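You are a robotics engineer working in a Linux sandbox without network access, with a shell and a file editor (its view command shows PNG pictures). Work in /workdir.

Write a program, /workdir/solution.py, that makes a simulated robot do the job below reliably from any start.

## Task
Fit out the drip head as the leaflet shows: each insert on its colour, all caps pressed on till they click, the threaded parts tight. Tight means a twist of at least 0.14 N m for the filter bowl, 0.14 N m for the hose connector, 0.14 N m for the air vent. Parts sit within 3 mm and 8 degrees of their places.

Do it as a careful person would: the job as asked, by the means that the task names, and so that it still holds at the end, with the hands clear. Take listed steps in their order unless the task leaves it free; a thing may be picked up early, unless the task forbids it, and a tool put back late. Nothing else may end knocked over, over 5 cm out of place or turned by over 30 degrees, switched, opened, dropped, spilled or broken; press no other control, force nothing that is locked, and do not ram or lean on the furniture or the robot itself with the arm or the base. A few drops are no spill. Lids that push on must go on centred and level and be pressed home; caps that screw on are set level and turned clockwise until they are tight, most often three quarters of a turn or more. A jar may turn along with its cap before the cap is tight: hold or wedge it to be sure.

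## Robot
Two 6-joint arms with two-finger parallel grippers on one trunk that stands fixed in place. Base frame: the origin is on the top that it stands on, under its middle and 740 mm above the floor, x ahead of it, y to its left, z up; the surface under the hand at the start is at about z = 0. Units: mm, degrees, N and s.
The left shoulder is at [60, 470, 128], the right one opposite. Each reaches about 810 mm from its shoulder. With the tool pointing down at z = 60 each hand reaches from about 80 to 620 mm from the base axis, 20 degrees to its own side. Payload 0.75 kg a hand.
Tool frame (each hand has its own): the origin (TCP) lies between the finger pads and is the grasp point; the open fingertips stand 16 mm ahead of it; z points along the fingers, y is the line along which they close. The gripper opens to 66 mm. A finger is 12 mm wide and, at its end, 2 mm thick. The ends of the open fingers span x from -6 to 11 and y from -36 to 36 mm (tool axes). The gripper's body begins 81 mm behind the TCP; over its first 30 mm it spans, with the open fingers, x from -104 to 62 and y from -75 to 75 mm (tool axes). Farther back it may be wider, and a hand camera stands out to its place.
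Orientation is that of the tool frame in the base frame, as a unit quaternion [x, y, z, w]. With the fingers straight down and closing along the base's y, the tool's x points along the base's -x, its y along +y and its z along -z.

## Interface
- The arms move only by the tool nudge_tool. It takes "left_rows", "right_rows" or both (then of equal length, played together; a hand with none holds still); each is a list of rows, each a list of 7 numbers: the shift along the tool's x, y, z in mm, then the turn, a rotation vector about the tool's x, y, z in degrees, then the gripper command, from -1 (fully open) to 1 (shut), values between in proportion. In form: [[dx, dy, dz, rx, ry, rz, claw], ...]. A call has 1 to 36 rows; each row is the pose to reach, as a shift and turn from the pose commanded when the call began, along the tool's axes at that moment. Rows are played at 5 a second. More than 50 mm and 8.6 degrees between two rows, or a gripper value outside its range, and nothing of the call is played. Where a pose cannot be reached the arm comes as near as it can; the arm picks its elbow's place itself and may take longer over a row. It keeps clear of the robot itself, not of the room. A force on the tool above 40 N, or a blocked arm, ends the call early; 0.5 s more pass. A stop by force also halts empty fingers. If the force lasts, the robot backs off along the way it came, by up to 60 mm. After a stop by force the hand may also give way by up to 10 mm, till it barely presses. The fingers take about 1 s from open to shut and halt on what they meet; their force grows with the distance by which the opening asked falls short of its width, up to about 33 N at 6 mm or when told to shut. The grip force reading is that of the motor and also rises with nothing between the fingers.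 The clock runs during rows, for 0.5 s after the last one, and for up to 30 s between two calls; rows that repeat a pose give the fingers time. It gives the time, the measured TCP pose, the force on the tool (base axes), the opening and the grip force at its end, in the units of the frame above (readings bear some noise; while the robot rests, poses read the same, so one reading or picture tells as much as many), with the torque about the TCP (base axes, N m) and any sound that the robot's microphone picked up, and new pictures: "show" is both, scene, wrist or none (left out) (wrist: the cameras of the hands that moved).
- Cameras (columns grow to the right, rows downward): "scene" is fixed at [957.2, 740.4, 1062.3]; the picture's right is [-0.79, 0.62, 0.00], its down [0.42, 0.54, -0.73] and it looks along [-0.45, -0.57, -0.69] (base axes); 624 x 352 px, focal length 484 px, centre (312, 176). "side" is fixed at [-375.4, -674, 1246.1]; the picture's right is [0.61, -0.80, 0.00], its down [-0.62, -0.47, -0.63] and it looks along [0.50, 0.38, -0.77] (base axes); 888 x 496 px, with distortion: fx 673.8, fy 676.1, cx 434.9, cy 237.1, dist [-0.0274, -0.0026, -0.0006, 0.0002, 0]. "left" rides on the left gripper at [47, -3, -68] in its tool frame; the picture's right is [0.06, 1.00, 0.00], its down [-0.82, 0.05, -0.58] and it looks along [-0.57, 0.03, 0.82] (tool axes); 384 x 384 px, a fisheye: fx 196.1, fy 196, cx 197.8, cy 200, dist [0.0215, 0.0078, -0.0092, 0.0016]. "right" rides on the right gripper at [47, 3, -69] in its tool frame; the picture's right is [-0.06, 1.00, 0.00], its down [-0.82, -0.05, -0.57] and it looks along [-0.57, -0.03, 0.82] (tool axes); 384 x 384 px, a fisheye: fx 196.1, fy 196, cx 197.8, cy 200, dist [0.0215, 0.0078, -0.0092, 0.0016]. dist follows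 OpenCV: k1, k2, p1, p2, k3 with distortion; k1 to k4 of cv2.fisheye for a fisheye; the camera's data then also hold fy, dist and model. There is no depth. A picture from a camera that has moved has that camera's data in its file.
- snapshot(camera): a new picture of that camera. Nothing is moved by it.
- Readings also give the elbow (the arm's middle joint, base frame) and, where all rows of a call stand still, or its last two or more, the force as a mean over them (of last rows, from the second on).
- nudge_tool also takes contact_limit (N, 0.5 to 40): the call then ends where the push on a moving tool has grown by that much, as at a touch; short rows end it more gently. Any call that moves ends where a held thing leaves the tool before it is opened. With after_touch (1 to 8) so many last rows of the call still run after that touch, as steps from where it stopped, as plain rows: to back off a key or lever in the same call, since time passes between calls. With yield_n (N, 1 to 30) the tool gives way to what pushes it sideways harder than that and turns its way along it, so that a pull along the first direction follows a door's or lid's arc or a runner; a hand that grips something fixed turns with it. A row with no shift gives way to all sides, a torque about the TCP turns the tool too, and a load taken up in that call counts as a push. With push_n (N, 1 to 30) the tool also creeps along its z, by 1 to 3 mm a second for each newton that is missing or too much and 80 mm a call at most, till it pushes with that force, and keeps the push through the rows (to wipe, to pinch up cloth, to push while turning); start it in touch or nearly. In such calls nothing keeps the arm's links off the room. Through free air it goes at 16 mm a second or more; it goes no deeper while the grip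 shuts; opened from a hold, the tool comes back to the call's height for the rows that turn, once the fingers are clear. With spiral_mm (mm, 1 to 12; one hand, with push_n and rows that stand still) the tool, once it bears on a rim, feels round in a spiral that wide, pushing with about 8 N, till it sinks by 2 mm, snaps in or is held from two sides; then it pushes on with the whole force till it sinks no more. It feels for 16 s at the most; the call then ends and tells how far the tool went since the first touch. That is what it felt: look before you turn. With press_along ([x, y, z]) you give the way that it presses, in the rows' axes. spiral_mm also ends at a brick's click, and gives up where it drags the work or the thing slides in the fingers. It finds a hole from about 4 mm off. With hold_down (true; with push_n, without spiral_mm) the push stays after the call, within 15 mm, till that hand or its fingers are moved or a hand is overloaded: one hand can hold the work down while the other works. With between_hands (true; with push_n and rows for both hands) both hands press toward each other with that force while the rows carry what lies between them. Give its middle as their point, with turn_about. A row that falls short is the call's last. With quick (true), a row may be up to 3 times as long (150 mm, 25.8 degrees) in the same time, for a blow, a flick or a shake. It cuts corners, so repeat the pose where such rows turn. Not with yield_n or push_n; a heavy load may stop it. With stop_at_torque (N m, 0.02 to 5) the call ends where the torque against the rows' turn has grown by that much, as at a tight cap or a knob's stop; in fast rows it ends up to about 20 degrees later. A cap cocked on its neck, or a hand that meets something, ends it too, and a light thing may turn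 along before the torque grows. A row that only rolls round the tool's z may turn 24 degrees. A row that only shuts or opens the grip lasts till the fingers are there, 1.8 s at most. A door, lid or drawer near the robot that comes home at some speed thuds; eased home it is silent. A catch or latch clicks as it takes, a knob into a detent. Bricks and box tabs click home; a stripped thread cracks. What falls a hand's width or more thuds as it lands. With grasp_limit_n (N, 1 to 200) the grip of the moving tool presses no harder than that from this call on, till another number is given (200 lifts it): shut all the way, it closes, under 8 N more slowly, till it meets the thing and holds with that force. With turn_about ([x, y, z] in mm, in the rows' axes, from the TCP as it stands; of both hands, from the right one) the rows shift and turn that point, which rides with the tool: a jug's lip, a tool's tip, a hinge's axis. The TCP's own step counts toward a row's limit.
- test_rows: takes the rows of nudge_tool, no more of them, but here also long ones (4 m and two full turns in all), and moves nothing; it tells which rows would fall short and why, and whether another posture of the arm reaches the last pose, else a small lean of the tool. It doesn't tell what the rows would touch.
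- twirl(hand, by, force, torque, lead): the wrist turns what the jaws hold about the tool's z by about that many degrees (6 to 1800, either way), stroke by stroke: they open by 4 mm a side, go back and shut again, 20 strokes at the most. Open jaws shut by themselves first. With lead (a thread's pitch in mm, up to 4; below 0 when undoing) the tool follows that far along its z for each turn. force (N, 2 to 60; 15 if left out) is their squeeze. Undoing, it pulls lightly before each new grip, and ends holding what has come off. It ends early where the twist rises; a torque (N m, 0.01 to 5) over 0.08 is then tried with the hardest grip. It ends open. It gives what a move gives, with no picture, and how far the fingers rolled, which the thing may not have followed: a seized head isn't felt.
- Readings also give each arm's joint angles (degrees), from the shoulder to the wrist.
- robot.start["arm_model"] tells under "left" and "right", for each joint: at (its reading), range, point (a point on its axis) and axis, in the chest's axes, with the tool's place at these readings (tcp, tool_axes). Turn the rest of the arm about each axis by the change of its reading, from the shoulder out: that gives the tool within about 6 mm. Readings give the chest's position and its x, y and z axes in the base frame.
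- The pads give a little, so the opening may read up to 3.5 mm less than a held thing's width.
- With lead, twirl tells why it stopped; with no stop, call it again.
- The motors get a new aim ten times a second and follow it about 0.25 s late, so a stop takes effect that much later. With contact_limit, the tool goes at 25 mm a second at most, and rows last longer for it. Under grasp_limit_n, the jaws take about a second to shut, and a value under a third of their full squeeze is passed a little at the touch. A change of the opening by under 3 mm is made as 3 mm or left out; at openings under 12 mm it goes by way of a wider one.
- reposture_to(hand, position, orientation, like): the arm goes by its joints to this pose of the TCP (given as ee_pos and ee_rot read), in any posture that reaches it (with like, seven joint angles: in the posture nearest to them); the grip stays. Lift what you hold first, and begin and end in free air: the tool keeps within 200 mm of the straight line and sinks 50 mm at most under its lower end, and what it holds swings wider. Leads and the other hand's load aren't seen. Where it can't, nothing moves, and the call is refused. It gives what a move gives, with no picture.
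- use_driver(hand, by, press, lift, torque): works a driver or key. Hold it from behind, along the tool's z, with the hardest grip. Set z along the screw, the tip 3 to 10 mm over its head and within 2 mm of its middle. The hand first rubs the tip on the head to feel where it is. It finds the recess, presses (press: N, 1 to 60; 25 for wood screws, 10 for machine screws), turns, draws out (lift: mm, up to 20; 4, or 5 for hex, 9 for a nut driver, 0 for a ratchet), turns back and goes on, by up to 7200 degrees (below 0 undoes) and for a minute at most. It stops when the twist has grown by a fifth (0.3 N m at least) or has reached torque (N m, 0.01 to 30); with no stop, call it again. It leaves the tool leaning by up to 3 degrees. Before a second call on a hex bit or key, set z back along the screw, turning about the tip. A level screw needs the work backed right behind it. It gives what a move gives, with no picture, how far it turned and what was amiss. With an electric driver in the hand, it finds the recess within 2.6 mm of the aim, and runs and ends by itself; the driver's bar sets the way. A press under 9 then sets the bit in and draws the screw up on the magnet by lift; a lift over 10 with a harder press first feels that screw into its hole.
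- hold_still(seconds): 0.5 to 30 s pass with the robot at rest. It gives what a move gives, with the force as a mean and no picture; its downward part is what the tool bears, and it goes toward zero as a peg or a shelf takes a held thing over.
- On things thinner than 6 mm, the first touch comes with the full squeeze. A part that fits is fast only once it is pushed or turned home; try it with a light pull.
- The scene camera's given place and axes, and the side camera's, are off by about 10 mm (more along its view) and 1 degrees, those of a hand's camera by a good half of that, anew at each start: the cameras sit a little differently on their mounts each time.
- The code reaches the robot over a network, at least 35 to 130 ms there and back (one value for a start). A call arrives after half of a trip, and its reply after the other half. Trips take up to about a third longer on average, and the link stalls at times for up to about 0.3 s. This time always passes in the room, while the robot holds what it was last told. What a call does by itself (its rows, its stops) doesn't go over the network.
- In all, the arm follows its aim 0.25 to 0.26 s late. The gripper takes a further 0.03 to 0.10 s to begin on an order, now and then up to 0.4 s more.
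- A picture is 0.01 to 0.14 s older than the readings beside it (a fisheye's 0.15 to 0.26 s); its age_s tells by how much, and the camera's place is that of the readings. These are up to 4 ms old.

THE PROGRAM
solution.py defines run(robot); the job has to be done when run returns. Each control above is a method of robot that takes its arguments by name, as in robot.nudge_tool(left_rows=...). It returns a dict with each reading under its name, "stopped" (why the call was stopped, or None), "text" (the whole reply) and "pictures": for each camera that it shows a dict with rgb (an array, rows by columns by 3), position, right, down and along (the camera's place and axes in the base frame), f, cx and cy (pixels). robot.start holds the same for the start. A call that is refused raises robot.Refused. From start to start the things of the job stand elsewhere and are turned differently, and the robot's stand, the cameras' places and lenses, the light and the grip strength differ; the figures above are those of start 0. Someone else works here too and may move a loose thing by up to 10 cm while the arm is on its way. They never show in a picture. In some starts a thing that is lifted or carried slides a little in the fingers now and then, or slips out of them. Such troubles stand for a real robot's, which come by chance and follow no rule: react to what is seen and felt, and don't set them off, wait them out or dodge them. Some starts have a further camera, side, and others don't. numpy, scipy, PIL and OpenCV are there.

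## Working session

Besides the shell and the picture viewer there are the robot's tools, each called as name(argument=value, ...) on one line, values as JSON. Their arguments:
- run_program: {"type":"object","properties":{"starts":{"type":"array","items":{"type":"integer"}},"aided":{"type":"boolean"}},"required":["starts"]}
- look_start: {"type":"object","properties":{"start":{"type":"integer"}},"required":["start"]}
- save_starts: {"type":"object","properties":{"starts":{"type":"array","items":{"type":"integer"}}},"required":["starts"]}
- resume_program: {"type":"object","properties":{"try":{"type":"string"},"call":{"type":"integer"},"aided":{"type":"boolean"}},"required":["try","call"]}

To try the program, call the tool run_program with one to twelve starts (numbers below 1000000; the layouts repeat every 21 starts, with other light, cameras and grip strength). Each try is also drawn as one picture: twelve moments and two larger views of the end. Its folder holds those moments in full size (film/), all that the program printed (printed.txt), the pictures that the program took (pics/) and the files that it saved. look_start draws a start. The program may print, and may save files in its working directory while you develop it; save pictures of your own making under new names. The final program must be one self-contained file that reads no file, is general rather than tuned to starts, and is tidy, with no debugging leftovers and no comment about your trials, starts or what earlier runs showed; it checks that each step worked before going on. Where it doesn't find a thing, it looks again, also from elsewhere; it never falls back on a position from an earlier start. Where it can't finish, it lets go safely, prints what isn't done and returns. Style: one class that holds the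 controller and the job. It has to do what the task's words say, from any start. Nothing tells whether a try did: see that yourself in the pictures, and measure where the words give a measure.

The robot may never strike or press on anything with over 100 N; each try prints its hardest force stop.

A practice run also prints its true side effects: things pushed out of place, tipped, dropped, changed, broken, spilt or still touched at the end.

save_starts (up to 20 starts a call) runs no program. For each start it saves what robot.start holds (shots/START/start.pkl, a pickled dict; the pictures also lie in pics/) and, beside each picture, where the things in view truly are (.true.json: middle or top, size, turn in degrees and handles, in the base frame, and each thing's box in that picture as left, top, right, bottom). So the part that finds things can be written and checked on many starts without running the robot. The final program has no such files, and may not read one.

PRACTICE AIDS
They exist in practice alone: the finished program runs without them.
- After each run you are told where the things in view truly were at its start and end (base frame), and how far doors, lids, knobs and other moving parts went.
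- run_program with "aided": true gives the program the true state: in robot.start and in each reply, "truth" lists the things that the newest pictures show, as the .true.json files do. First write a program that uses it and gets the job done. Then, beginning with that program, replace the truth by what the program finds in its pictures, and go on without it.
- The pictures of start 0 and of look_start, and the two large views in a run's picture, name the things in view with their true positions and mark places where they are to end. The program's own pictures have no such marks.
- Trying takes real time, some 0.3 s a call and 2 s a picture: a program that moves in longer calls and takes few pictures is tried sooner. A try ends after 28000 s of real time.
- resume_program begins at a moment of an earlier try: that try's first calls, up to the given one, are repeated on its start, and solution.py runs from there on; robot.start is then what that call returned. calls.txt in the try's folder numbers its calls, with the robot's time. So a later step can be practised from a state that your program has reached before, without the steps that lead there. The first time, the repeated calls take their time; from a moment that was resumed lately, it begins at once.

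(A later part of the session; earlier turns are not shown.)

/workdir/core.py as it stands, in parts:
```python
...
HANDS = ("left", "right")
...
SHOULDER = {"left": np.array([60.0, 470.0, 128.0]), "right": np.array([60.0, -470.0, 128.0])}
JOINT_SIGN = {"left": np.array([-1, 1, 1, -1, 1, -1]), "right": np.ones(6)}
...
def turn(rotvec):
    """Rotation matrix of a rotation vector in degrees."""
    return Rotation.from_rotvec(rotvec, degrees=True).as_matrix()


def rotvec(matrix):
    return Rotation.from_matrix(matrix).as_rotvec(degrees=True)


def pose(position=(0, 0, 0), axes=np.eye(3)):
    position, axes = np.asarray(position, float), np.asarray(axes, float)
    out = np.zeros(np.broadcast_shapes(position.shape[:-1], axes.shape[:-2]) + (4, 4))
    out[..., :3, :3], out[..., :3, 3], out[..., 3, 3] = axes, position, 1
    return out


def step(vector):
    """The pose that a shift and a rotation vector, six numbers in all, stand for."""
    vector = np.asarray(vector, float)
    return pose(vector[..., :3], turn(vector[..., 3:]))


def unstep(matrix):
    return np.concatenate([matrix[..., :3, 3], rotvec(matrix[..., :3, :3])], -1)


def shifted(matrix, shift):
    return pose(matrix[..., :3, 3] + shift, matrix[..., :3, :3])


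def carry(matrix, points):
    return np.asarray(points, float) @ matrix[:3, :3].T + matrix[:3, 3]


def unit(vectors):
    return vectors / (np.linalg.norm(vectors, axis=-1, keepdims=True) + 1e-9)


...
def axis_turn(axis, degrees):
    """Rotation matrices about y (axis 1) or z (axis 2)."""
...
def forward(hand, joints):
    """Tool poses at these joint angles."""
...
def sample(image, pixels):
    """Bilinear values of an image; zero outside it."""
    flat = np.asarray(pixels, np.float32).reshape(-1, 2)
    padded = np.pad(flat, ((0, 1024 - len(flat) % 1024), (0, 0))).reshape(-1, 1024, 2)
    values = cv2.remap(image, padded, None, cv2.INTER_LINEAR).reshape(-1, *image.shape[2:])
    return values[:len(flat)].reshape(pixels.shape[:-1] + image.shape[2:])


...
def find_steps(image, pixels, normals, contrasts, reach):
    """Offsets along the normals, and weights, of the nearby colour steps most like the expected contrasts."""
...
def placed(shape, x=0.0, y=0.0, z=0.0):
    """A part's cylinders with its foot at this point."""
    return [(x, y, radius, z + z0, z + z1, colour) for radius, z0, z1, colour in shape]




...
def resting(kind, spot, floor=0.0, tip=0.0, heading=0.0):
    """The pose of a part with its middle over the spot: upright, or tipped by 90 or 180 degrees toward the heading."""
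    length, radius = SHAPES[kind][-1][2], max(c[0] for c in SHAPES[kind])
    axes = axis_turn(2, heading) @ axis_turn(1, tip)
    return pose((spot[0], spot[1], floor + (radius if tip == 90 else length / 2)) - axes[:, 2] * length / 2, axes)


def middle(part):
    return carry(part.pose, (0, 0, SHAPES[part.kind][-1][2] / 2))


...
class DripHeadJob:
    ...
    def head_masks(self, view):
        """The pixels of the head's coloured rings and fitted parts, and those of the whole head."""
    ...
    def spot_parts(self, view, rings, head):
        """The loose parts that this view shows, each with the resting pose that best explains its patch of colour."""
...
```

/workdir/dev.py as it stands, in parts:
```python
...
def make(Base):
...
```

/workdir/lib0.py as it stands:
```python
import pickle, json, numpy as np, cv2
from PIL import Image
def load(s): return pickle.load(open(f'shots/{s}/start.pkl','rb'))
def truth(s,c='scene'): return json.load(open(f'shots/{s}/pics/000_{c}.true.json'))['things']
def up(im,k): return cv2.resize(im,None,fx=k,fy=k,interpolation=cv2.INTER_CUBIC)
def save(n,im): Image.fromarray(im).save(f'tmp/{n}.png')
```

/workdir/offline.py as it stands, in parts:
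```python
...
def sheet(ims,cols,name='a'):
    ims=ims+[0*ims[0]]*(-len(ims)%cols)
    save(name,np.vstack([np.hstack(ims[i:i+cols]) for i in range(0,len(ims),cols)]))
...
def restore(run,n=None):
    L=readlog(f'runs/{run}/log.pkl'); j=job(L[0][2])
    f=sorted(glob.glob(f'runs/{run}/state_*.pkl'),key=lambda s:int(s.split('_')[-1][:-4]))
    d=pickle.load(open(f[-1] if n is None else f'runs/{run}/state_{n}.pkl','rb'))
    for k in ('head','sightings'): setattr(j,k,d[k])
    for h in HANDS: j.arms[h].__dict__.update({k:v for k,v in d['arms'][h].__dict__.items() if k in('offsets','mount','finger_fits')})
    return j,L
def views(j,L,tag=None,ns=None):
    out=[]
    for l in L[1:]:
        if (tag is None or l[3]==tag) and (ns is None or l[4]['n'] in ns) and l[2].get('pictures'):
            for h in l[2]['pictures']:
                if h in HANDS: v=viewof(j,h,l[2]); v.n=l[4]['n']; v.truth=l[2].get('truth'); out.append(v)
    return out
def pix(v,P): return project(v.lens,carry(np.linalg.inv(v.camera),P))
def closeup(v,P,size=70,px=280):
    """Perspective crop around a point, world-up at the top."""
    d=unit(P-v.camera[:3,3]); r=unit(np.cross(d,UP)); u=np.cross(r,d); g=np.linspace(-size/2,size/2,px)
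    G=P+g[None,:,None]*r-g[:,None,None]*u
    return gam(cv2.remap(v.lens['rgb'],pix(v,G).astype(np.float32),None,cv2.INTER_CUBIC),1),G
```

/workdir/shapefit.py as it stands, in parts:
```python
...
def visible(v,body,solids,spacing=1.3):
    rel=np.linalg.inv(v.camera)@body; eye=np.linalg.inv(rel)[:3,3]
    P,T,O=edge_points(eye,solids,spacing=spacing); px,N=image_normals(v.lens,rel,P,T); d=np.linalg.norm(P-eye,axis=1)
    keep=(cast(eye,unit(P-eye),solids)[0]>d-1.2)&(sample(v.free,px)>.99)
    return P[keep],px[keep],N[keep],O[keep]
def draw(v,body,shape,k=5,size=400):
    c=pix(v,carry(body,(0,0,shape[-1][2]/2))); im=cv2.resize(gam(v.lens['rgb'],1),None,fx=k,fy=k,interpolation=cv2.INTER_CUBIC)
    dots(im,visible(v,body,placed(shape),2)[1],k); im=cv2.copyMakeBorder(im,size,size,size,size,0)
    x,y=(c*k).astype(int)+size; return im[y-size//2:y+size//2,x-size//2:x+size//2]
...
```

```bash
cd /workdir; for s in 13 23 9 1; do echo == $s; cut -c1-250 runs/008_start$s/dev.txt; done
```

```text
== 13
[3 t5] head [ 279.46 -175.1     0.      0.      0.      1.71]
[11 t24] left offs [-0.1   0.35 -0.42 -1.75 -1.93  0.01] [-4.04  3.13 -3.9 ] head [ 281.43 -174.92    0.      0.      0.     -0.84] [(480, 0.82), (384, 0.75), (399, 0.79), (451, 0.75), (412, 0.77), (471, 0.81), (491, 0.77)]
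[19 t48] right offs [ 0.16  0.1   0.02 -2.03 -0.13  1.73] [  2.62   6.67 -15.72] head [ 283.25 -174.38    0.      0.      0.     -0.6 ] [(719, 0.82), (691, 0.82), (513, 0.81), (498, 0.83), (540, 0.74), (492, 0.82), (648, 0.77), (575, 0.76)]
[19 t48] checkpoint 19 cal
[44 t100] checkpoint 44 survey
[44 t100] cap [ 443.55 -123.25   17.  ] 1.0 1.08 0.4
[44 t100] cap [ 513.54 -430.55   17.  ] 1.0 1.16 0.62
[44 t100] cap [ 377.68 -222.13   17.  ] 1.0 1.5 0.51
[44 t100] blank [ 412.7 -385.     8. ] 1.0 1.5 0.34
[44 t100] yellow [ 393.59 -522.27   17.  ] 1.0 0.83 0.39
[44 t100] cap [ 359.76 -335.33   17.  ] 1.0 1.39 0.45
[44 t100] blank [ 340.39 -523.46    8.  ] 1.0 0.82 0.44
[44 t100] blue [ 198.18 -341.97    6.  ] 0.0 0.94 0.45
[44 t100] blue [ 183.89 -570.24   17.  ] 1.0 0.34 0.34
[44 t100] cap [ 195.54 -244.16   17.  ] 1.0 0.77 0.57
[44 t100] yellow [ 103.21 -342.51    6.  ] 0.0 0.53 0.24
[44 t100] cap [ 130.95 -274.04   17.  ] 1.0 0.81 0.35
[44 t100] red [96.5   2.96 17.  ] 1.0 1.13 0.5
[44 t100] red [109.82 -54.22  17.  ] 1.0 1.19 0.47
[44 t100] vent [ 186.86 -138.64   17.  ] 1.0 1.13 0.41
[44 t100] screen [16.47 90.08 27.5 ] 1.0 0.4 0.4
[44 t100] bowl [443.7  289.66  32.  ] 1.0 0.4 0.28
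== 23
[2 t4] head [ 338.3  -139.29    0.      0.      0.      0.16]
[10 t24] left offs [ 2.58  0.16  0.01 -3.79 -0.44  2.85] [0.54 3.76 4.63] head [ 345.16 -117.35    0.      0.      0.      1.46] [(428, 0.75), (399, 0.73), (393, 0.75), (440, 0.74), (390, 0.7), (441, 0.77), (458, 0.71)]
[18 t48] right offs [-0.06  0.19  0.03  1.26 -4.61  1.69] [-10.65   3.22  -5.48] head [ 343.24 -117.53    0.      0.      0.      0.76] [(714, 0.83), (695, 0.84), (398, 0.83), (445, 0.85), (550, 0.83), (500, 0.82), (604, 0.76), (602, 0.8)]
[18 t48] checkpoint 18 cal
[43 t104] checkpoint 43 survey
[43 t104] red [ 496.38 -402.51   17.  ] 1.0 1.23 0.5
[43 t104] blue [ 469.07 -366.45   17.  ] 1.0 1.33 0.32
[43 t104] blue [ 413.69 -267.41   17.  ] 1.0 1.5 0.44
[43 t104] cap [ 478.38 -168.34   17.  ] 1.0 1.5 0.57
[43 t104] blank [ 481.2  -482.92    8.  ] 1.0 1.15 0.56
[43 t104] yellow [ 370.98 -582.98   17.  ] 1.0 0.32 0.32
[43 t104] cap [ 310.88 -527.57   17.  ] 1.0 0.83 0.4
[43 t104] red [ 261.18 -257.33   17.  ] 1.0 1.23 0.32
[43 t104] yellow [ 204.39 -492.85   17.  ] 1.0 0.49 0.49
[43 t104] cap [ 165.82 -365.32   17.  ] 1.0 0.94 0.66
[43 t104] blank [  76.64 -276.94    8.  ] 1.0 1.1 0.67
[43 t104] screen [ -90.75 -223.81   14.5 ] 0.0 0.18 0.18
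[43 t104] screen [ -89.47 -298.46   14.5 ] 0.0 0.15 0.15
[43 t104] bowl [150.56 -57.16  32.  ] 1.0 1.19 0.28
[43 t104] cap [463.5  -27.66  17.  ] 1.0 0.85 0.52
[43 t104] cap [487.16 -92.47  17.  ] 1.0 0.67 0.49
[43 t104] connector [347.16 165.51  23.  ] 1.0 0.37 0.26
[43 t104] vent [420.14 158.34  17.  ] 1.0 1.2 0.63
[43 t104] yellow [237.18 611.81  17.  ] 1.0 0.11 0.11
[43 t104] screen [357.48 243.52  27.5 ] 1.0 0.52 0.37
[43 t104] screen [-65.67 254.21  27.5 ] 1.0 0.14 0.14
[43 t104] cap [223.15  19.97  17.  ] 1.0 0.85 0.57
== 9
[2 t4] head [334.15 -73.6    0.     0.     0.     0.37]
[10 t27] left offs [ 1.61 -0.18 -0.3  -3.76  1.1   1.4 ] [-2.43  1.36  1.62] head [331.63 -72.51   0.     0.     0.     0.58] [(527, 0.78), (588, 0.78), (502, 0.8), (481, 0.79), (454, 0.79), (475, 0.85), (500, 0.74)]
[18 t51] right offs [ 0.17  0.35 -0.15 -1.32  0.17  0.18] [-3.5   1.49 -6.49] head [331.42 -72.37   0.     0.     0.     0.38] [(635, 0.82), (669, 0.81), (442, 0.79), (476, 0.82), (519, 0.8), (532, 0.77), (620, 0.76), (555, 0.77)]
[18 t51] checkpoint 18 cal
[43 t106] checkpoint 43 survey
[43 t106] cap [ 516.2  -233.81   17.  ] 1.0 1.27 0.49
[43 t106] cap [ 447.   -122.94   17.  ] 1.0 1.5 0.66
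[43 t106] cap [ 566.86 -442.68   17.  ] 1.0 0.75 0.48
[43 t106] blank [ 445.47 -245.08    8.  ] 1.0 1.5 0.5
[43 t106] blue [ 407.07 -515.61   17.  ] 1.0 0.78 0.4
[43 t106] blank [ 420.21 -382.12    8.  ] 1.0 1.04 0.4
[43 t106] cap [ 340.64 -454.45   17.  ] 1.0 1.35 0.62
[43 t106] red [ 266.93 -381.22    6.  ] 0.0 0.69 0.31
[43 t106] yellow [ 207.53 -434.45   17.  ] 1.0 0.95 0.41
[43 t106] cap [  57.18 -287.28   17.  ] 1.0 0.93 0.59
[43 t106] red [ 138.3  -129.04   17.  ] 1.0 1.11 0.2
[43 t106] screen [ -99.69 -217.31   14.5 ] 0.0 0.18 0.18
[43 t106] screen [ -98.44 -291.34   14.5 ] 0.0 0.18 0.18
[43 t106] vent [154.42 142.05  17.  ] 1.0 0.82 0.36
[43 t106] blue [ 187.52 -207.35   17.  ] 1.0 0.42 0.42
[43 t106] cap [476.4  -60.82  17.  ] 1.0 0.6 0.45
[43 t106] screen [435.02 171.21  27.5 ] 1.0 1.15 0.66
[43 t106] yellow [197.59  44.52  17.  ] 1.0 0.71 0.51
[43 t106] connector [464.41 219.72  23.  ] 1.0 0.29 0.15
[43 t106] bowl [468.46  97.73  32.  ] 1.0 0.78 0.37
== 1
[2 t7] head [328.58 -68.85   0.     0.     0.    -2.92]
[10 t30] left offs [-1.01  0.33 -0.22  1.53 -2.14 -3.66] [-6.16  0.61  7.41] head [331.   -72.55   0.     0.     0.    -0.8 ] [(517, 0.8), (584, 0.79), (455, 0.75), (439, 0.75), (448, 0.8), (488, 0.86), (508, 0.76)]
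[18 t54] right offs [-0.49  0.39 -0.19 -0.59  1.42 -2.55] [ 1.1   0.24 -4.33] head [329.84 -73.3    0.     0.     0.    -0.78] [(626, 0.83), (696, 0.83), (487, 0.86), (510, 0.87), (560, 0.84), (574, 0.83), (636, 0.77), (604, 0.81)]
[18 t54] checkpoint 18 cal
[43 t108] checkpoint 43 survey
[43 t108] red [ 437.28 -340.83   17.  ] 1.0 1.19 0.42
[43 t108] blue [ 380.52 -222.9    17.  ] 1.0 0.63 0.34
[43 t108] cap [ 494.53 -401.01   17.  ] 1.0 1.05 0.53
[43 t108] blank [ 415.82 -275.99    8.  ] 1.0 1.48 0.57
[43 t108] blue [ 370.35 -354.42   17.  ] 1.0 0.85 0.44
[43 t108] cap [ 380.18 -445.93   17.  ] 1.0 1.13 0.56
[43 t108] cap [ 336.36 -283.78   17.  ] 1.0 1.25 0.58
[43 t108] yellow [ 263.5  -440.77   17.  ] 1.0 0.43 0.43
[43 t108] red [134.08 -91.3   17.  ] 1.0 1.3 0.35
[43 t108] screen [137.36  40.14  27.5 ] 1.0 1.5 0.62
[43 t108] cap [ 212.15 -138.89   17.  ] 1.0 1.28 0.5
[43 t108] cap [ 143.72 -136.07   17.  ] 1.0 0.84 0.49
[43 t108] yellow [ 645.72 -117.42    6.  ] 0.0 0.1 0.1
[43 t108] yellow [394.48  55.68  18.  ] 0.0 0.05 0.05
[43 t108] blank [495.27 -55.89   8.  ] 1.0 0.53 0.25
[43 t108] vent [410.44 247.86  17.  ] 1.0 1.34 0.37
[43 t108] bowl [435.66 151.09  32.  ] 1.0 0.95 0.6
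[43 t108] connector [135.75 251.13  23.  ] 1.0 0.17 0.17
[43 t108] yellow [230.98  29.97  17.  ] 1.0 0.84 0.57
[43 t108] cap [484.07  62.51  17.  ] 1.0 0.83 0.51
```

```bash
cd /workdir && cat > t20.py <<'E'
from offline import *
for s in (13,23,9,1):
    j,L=restore(f'008_start{s}'); st=L[0][2]
    for h in HANDS:
        coarse=np.delete(np.array(st[h+'_joint angles'],float),2)*JOINT_SIGN[h]
        print(s,h,st['arm_model'][h]['joints'][0]['point'] if 'joints' in st['arm_model'][h] else st['arm_model'][h], st[h+'_ee_pos']-forward(h,coarse)[:3,3],st['chest position'])
    T=np.array([t['centre'] for t in st['truth']])
    for h in HANDS:
        D=[];P=[]
        for v in views(j,L,'survey'):
            if v.hand!=h: continue
            for p in j.spot_parts(v,*j.head_masks(v)):
                m=middle(p); k=np.linalg.norm(T[:,:2]-m[:2],axis=1).argmin()
                if np.linalg.norm(T[k,:2]-m[:2])<25 and p.distance<290: D.append((m-T[k])[:2]); P.append(m[:2]-SHOULDER[h][:2])
        D=np.array(D);P=np.array(P)
        A=np.zeros((len(D),2,4));A[:,0,0]=A[:,1,1]=1;A[:,0,2]=-P[:,1]*np.pi/180;A[:,1,2]=P[:,0]*np.pi/180;A[:,:,3]=unit(P)
        x=np.linalg.lstsq(A.reshape(-1,4),D.ravel(),rcond=None)[0]; print('  ',h,len(D),'shift,rot,radial',x,'rms',(A@x-D).std())
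E
python t20.py 2>&1 | cut -c1-300
```

```text
13 left {'at': [-0.19, -19.39, 0.0, 91.61, 0.09, 108.3, -0.28], 'range': [[-175.0, 175.0], [-104.0, 70.0], [0.0, 0.0], [2.0, 178.0], [-175.0, 175.0], [-105.0, 126.0], [-175.0, 175.0]], 'point': [[60.0, 470.0, -48.0], [60.0, 470.0, 0.0], [60.0, 470.0, 0.0], [16.5, 469.9, 302.8], [207.0, 470.5, 363.9]
13 right {'at': [36.95, -6.06, 0.0, 77.85, -0.02, 108.8, 36.9], 'range': [[-175.0, 175.0], [-104.0, 70.0], [0.0, 0.0], [2.0, 178.0], [-175.0, 175.0], [-105.0, 126.0], [-175.0, 175.0]], 'point': [[60.0, -470.0, -48.0], [60.0, -470.0, 0.0], [60.0, -470.0, 0.0], [82.0, -453.4, 304.6], [233.8, -339.2, 3
   left 6 shift,rot,radial [ 9.45 -0.8  -0.5   5.35] rms 1.3325006682531078
   right 28 shift,rot,radial [-1.03 -1.28 -0.91  0.91] rms 1.4480362084777822
23 left {'at': [-0.12, -3.96, 0.0, 99.1, 0.08, 85.44, -0.26], 'range': [[-175.0, 175.0], [-104.0, 70.0], [0.0, 0.0], [2.0, 178.0], [-175.0, 175.0], [-105.0, 126.0], [-175.0, 175.0]], 'point': [[60.0, 470.0, -48.0], [60.0, 470.0, 0.0], [60.0, 470.0, 0.0], [98.7, 470.1, 303.4], [297.9, 470.5, 285.5], 
23 right {'at': [48.91, -1.45, 0.0, 71.93, 0.0, 110.2, 48.85], 'range': [[-175.0, 175.0], [-104.0, 70.0], [0.0, 0.0], [2.0, 178.0], [-175.0, 175.0], [-105.0, 126.0], [-175.0, 175.0]], 'point': [[60.0, -470.0, -48.0], [60.0, -470.0, 0.0], [60.0, -470.0, 0.0], [94.1, -430.9, 301.4], [218.0, -288.8, 36
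   left 6 shift,rot,radial [-6.26 -3.39  1.86  3.12] rms 2.5449980538005295
   right 29 shift,rot,radial [14.24  0.6   0.15  1.45] rms 1.590365983971958
9 left {'at': [-0.15, -3.85, 0.0, 99.05, 0.03, 85.47, -0.23], 'range': [[-175.0, 175.0], [-104.0, 70.0], [0.0, 0.0], [2.0, 178.0], [-175.0, 175.0], [-105.0, 126.0], [-175.0, 175.0]], 'point': [[60.0, 470.0, -48.0], [60.0, 470.0, 0.0], [60.0, 470.0, 0.0], [99.3, 470.1, 303.4], [298.5, 470.6, 285.2], 
9 right {'at': [35.31, -16.76, 0.0, 81.53, -0.02, 115.68, 35.19], 'range': [[-175.0, 175.0], [-104.0, 70.0], [0.0, 0.0], [2.0, 178.0], [-175.0, 175.0], [-105.0, 126.0], [-175.0, 175.0]], 'point': [[60.0, -470.0, -48.0], [60.0, -470.0, 0.0], [60.0, -470.0, 0.0], [36.0, -487.0, 304.5], [183.6, -382.5,
   left 7 shift,rot,radial [-5.07  0.9   0.32  6.19] rms 3.3018246906948883
   right 27 shift,rot,radial [-0.35 -1.31 -0.38 -0.06] rms 1.9602142356731183
1 left {'at': [55.58, 44.56, 0.0, 18.17, 0.0, 118.06, 55.52], 'range': [[-175.0, 175.0], [-104.0, 70.0], [0.0, 0.0], [2.0, 178.0], [-175.0, 175.0], [-105.0, 126.0], [-175.0, 175.0]], 'point': [[60.0, 470.0, -48.0], [60.0, 470.0, 0.0], [60.0, 470.0, 0.0], [202.9, 261.4, 172.0], [303.4, 114.7, 263.7],
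1 right {'at': [8.49, -6.59, 0.0, 88.63, -0.05, 98.62, 8.4], 'range': [[-175.0, 175.0], [-104.0, 70.0], [0.0, 0.0], [2.0, 178.0], [-175.0, 175.0], [-105.0, 126.0], [-175.0, 175.0]], 'point': [[60.0, -470.0, -48.0], [60.0, -470.0, 0.0], [60.0, -470.0, 0.0], [84.5, -466.4, 304.9], [280.4, -437.1, 332.
   left 10 shift,rot,radial [ 5.78 -3.76 -0.4  -0.17] rms 1.8989287598506086
   right 32 shift,rot,radial [-5.2  -0.78 -0.76  0.31] rms 1.9140423379682163
```

```bash
cd /workdir && cat > t21.py <<'E'
from offline import *
def solve(self,sd):
    def unpack(x): return pose((x[0], x[1], 0), axis_turn(2, x[2])), dict(zip(HANDS, x[3:].reshape(2, 17)))
    def mount(hand, e):
        g = self.arms[hand].given_mount; return pose(g[:3, 3] + e[6:9], turn(e[9:12]) @ g[:3, :3])
    def misses(x):
        head, E = unpack(x); out = []
        for hand, arm in self.arms.items():
            e=E[hand]; out.append(e / (1.1, 0.6, 0.6, 2.5, 2, 2.5, 6, 6, 9, 0.5, 0.5, 0.5,*sd))
            for measured, origin, w in arm.finger_fits: out.append(w @ unstep(np.linalg.inv(origin) @ measured @ np.linalg.inv(mount(hand, e)) @ origin))
            own = [s for s in self.sightings if s.hand == hand]
            B=pose(SHOULDER[hand])@step([*e[12:17],0])@pose(-SHOULDER[hand])
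            cameras = B@forward(hand, np.array([s.joints for s in own]) + e[:6]) @ mount(hand, e)
            gaps = unstep(np.linalg.inv(cameras) @ head @ np.linalg.inv([s.head for s in own]))
            out.append(np.einsum("nij,nj->ni", [s.weights for s in own], gaps).ravel())
        return np.concatenate(out)
    start = [*self.head[:2, 3], rotvec(self.head[:3, :3])[2]]
    for arm in self.arms.values(): start += [*arm.offsets, *(arm.mount - arm.given_mount)[:3, 3], *rotvec(arm.mount[:3, :3] @ arm.given_mount[:3, :3].T),0,0,0,0,0]
    r=least_squares(misses, start, loss="soft_l1", f_scale=2, max_nfev=15); return r.cost,unpack(r.x)
for run in ['008_start13','008_start23','008_start9','008_start1']+[f'007_start{s}' for s in (0,6,10,11,15,19,20)]:
    j,L=restore(run); out=[]
    for sd in ([.01]*5,[6,6,.01,.01,.01],[6,6,4,.01,.01],[6,6,4,.5,.5]):
        c,(head,E)=solve(j,sd); out.append(round(c,1))
    print(run,out,'\n   L',E['left'][:6],E['left'][12:],'\n   R',E['right'][:6],E['right'][12:])
E
python t21.py
```

```text
008_start13 [np.float64(20.9), np.float64(20.8), np.float64(20.6), np.float64(20.4)] 
   L [ 0.07  0.08 -0.39 -1.83 -1.82 -0.06] [ 0.27 -0.56 -1.26  0.17 -0.08] 
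   R [ 0.08  0.03  0.02 -2.07 -0.06  1.66] [-0.27  0.56 -0.52  0.03  0.01]
008_start23 [np.float64(26.7), np.float64(24.6), np.float64(24.0), np.float64(23.3)] 
   L [ 1.73  0.13  0.01 -4.11 -0.43  2.71] [ 3.06  3.05 -0.25  0.19 -0.35] 
   R [ 0.28  0.07 -0.28  1.15 -4.25  2.07] [-3.06 -3.05 -2.23  0.04  0.1 ]
008_start9 [np.float64(25.4), np.float64(24.9), np.float64(23.6), np.float64(22.9)] 
   L [ 1.1  -0.21 -0.34 -3.56  1.28  1.43] [ 2.03  0.93 -1.72 -0.22  0.14] 
   R [ 0.12  0.17 -0.47 -1.14  0.6   0.43] [-2.03 -0.93 -2.99 -0.16 -0.18]
008_start1 [np.float64(18.5), np.float64(18.3), np.float64(18.0), np.float64(17.5)] 
   L [-0.86  0.15 -0.27  1.47 -2.03 -3.73] [-2.08 -0.28 -0.93  0.13 -0.03] 
   R [-0.33  0.27 -0.25 -0.4   1.56 -2.61] [ 2.07  0.28 -1.24 -0.16 -0.18]
007_start0 [np.float64(20.4), np.float64(20.4), np.float64(19.4), np.float64(18.9)] 
   L [-0.15 -0.13 -0.09 -0.44 -1.39  2.63] [-0.9  -0.15 -2.04 -0.01  0.06] 
   R [-0.35  0.11 -0.05 -0.82  1.03  2.9 ] [ 0.9   0.15 -1.12 -0.21 -0.16]
007_start6 [np.float64(32.5), np.float64(31.7), np.float64(30.7), np.float64(29.7)] 
   L [-0.42  0.47 -0.39  1.78  0.84 -2.8 ] [ 0.93 -1.12  0.77  0.31 -0.1 ] 
   R [ 1.02  0.17 -0.37 -3.06  0.33  2.3 ] [-0.93  1.12 -2.43 -0.15 -0.04]
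007_start10 [np.float64(34.4), np.float64(33.5), np.float64(31.4), np.float64(28.8)] 
   L [ 0.67 -0.24  0.1  -2.11  0.6  -1.8 ] [ 0.88  0.9  -1.6  -0.33  0.48] 
   R [-0.16  0.16 -0.55 -0.34  1.46 -3.19] [-0.88 -0.9  -2.78 -0.07 -0.03]
007_start11 [np.float64(23.4), np.float64(23.1), np.float64(22.3), np.float64(21.9)] 
   L [-0.12  0.07 -0.37  1.54 -0.64  0.68] [-1.79  0.41 -0.47  0.09  0.22] 
   R [-0.93 -0.02 -0.68  3.18 -0.15  1.4 ] [ 1.79 -0.41 -2.37  0.03  0.03]
007_start15 [np.float64(24.1), np.float64(24.1), np.float64(22.7), np.float64(21.8)] 
   L [ 0.13 -0.09  0.38 -0.58 -0.35  0.42] [ 0.05  0.27  0.28  0.22 -0.18] 
   R [-0.1  -0.01 -0.29 -0.07  1.26 -4.05] [-0.05 -0.27 -3.07  0.14  0.08]
007_start19 [np.float64(44.0), np.float64(43.4), np.float64(41.7), np.float64(41.1)] 
   L [ 1.04 -0.3   0.1  -1.86  0.46 -0.43] [ 3.6  -0.58 -1.13  0.01  0.12] 
   R [ 1.07  0.34 -0.87 -2.51 -1.69  0.96] [-3.6   0.58 -3.08 -0.31 -0.08]
007_start20 [np.float64(38.5), np.float64(35.1), np.float64(32.8), np.float64(28.6)] 
   L [ 0.29 -0.45 -0.14 -0.76 -3.01  3.55] [-0.96  2.11 -1.8  -0.21  0.72] 
   R [-0.88  0.05 -0.51  2.59 -2.03  3.08] [ 0.96 -2.11 -2.82  0.06  0.05]
```

```bash
cd /workdir && cat > t22.py <<'E'
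from shapefit import *
import sys
ims=[]
for kind in sys.argv[2:]:
    j,L=restore('008_start'+sys.argv[1]); d=pickle.load(open(sorted(glob.glob(f'runs/008_start{sys.argv[1]}/state_*'))[-1],'rb'))
    p=max([p for p in d['parts'] if p.kind==kind],key=lambda p:p.votes)
    V=views(j,L,kind); row=[closeup(v,middle(p),85,320)[0] for v in V]; ims+=row+[0*row[0]]*(5-len(row))
sheet(ims,5)
E
python t22.py 23 bowl vent connector screen blank
```

```text
(no output)
```

View /workdir/tmp/a.png

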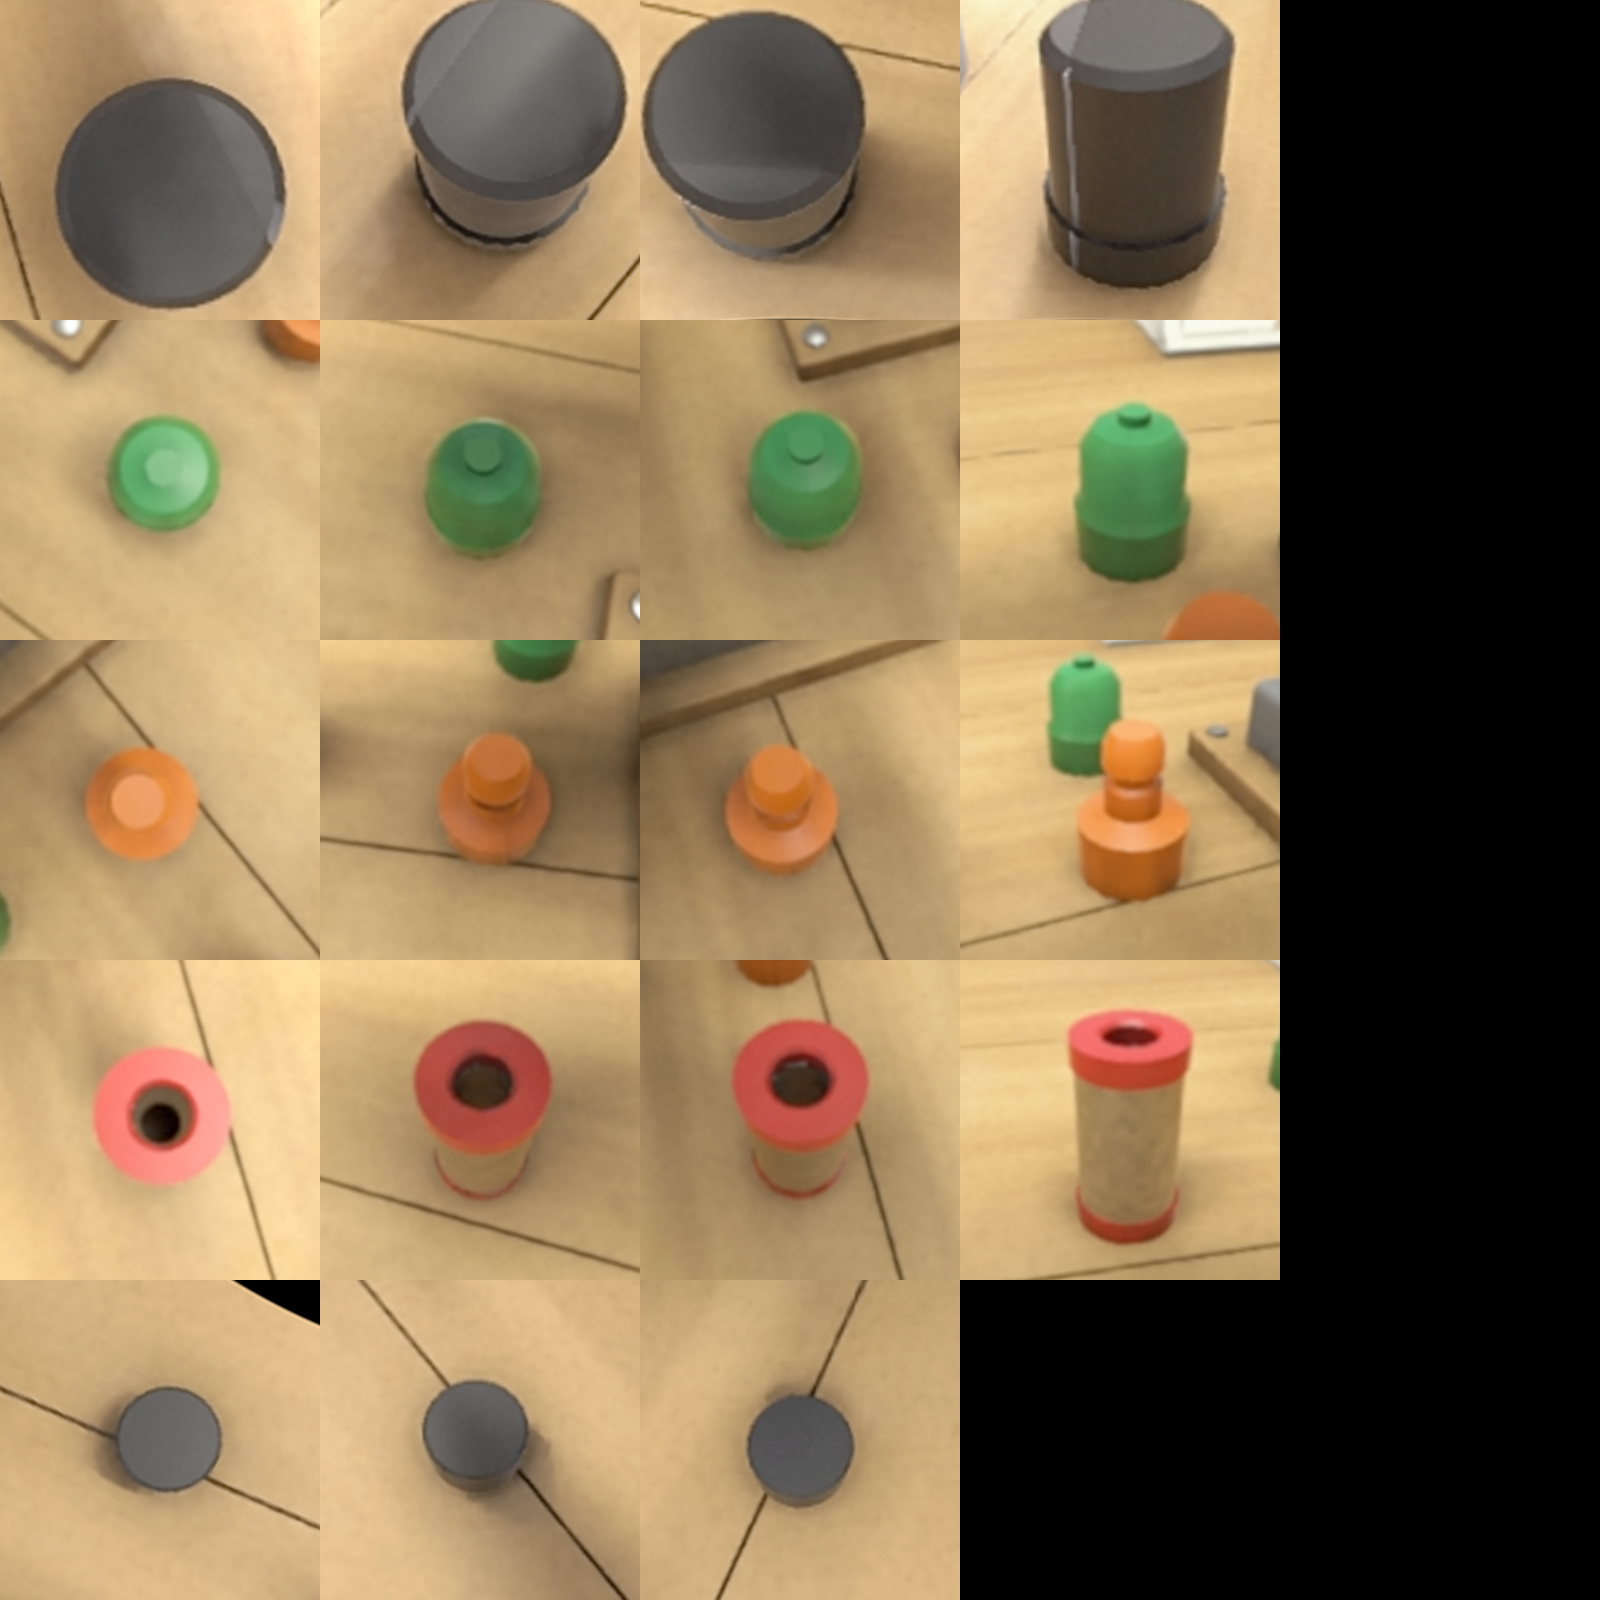

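```bash
cd /workdir && cat >> shapefit.py <<'E'
def fitshape2(groups,make,p0,sd=1.5,reaches=(8,6,5,4,3,2,2,2)):
    n=len(p0); VV=[(i,v) for i,(_,V) in enumerate(groups) for v in V]; g=len(groups)
    x=np.r_[p0,np.zeros(3*g+3*len(VV))]; x0=x.copy()
    def parts(x):
        G=x[n:n+3*g].reshape(-1,3); W=x[n+3*g:].reshape(-1,3)
        return make(x[:n]),[shifted(groups[i][0],G[i]+W[k]) for k,(i,v) in enumerate(VV)]
    for reach in reaches:
        shape,B=parts(x); data=[]
        for k,(i,v) in enumerate(VV):
            P,px,N,O=visible(v,B[k],placed(shape))
            C=sample(v.image,px+(reach+.5)*N)-sample(v.image,px-(reach+.5)*N)
            off,w=find_steps(v.image,px,N,C,reach); S=np.array([s[:3] for s in shape])[O]
            data.append((k,v,P[:,:2]/S[:,:1],(P[:,2]-S[:,1])/(S[:,2]-S[:,1]),O,px+off[:,None]*N,N,np.sqrt(w)))
        def res(x):
            shape,B=parts(x); out=[(x-x0)/np.r_[[sd if reach<5 else .05]*n,[8,8,1.]*g,[.7]*3*len(VV)]]
            for k,v,sp,u,O,G,N,w in data:
                S=np.array([s[:3] for s in shape])[O]; P=np.c_[sp*S[:,:1],S[:,1]+u*(S[:,2]-S[:,1])]
                m=np.sum((pix(v,carry(B[k],P))-G)*N,1)/(reach/4); out.append(.5*w*np.sign(m)*np.sqrt(np.log1p(m*m)))
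            return np.concatenate(out)
        x=least_squares(res,x,max_nfev=4).x
    return x[:n],parts(x),[v for _,v in VV],x[n:n+3*g].reshape(-1,3)
E
cat > t23.py <<'E'
from shapefit import *
import sys
M={'bowl':(lambda p:[(p[0],0,p[1],''),(p[2],p[1]+1,p[3],'')],[27,13,24.5,62]),
 'vent':(lambda p:[(p[0],0,p[1],''),(p[2],p[1]+4,p[3],''),(p[4],p[5]-1,p[5],'')],[14.3,15,13,32,10,38]),
 'connector':(lambda p:[(p[0],0,p[1],''),(p[2],20,28,''),(p[3],p[4],p[5],'')],[14.5,16,7,7.7,34,41]),
 'screen':(lambda p:[(p[0],0,p[1],''),(p[2],p[1],p[3]-p[1],''),(p[0],p[3]-p[1],p[3],'')],[14.5,6,13,55]),
 'blank':(lambda p:[(p[0],0,p[1],'')],[13.5,16]),
 'cap':(lambda p:[(p[0],0,p[1],''),(p[2],p[1],p[3],'')],[12.6,29,13.4,32])}
ims=[]
for kind in sys.argv[1:]:
    G=[]
    for s in (13,23,9,1):
        j,L=restore(f'008_start{s}'); V=views(j,L,kind)
        if not V: continue
        S=[p for p in j.spot_parts(V[0],*j.head_masks(V[0])) if p.kind==kind]
        if not S: print(s,'not spotted'); continue
        G.append((resting(kind,middle(min(S,key=lambda p:p.distance))),V))
    p,(shape,B),V,g=fitshape2(G,*M[kind]); print(kind,p,g[:,2])
    row=[draw(v,b,shape,3 if kind=='bowl' else 4,300) for v,b in zip(V,B)][-6:]; ims+=row+[0*row[0]]*(6-len(row))
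sheet(ims,6)
E
time python t23.py bowl vent connector screen blank cap
```

```text
bowl [26.88 14.51 23.78 63.02] [-0.77 -0.78  0.35 -0.54]
vent [15.6  14.52 13.82 29.03 10.18 37.26] [-1.74 -2.23 -2.02 -1.01]
9 not spotted
connector [15.77 16.94  7.93  8.2  33.7  39.48] [-1.6  -0.06]
13 not spotted
screen [14.73  6.94 13.64 55.66] [-2.28 -0.74 -1.36]
blank [13.57 14.9 ] [-1.8  -0.61 -1.43 -0.95]
cap [13.14 28.16 13.4  30.85] [-2.28 -1.24 -1.61 -1.52]
real	0m22.407s
user	0m21.565s
sys	0m1.040s
```

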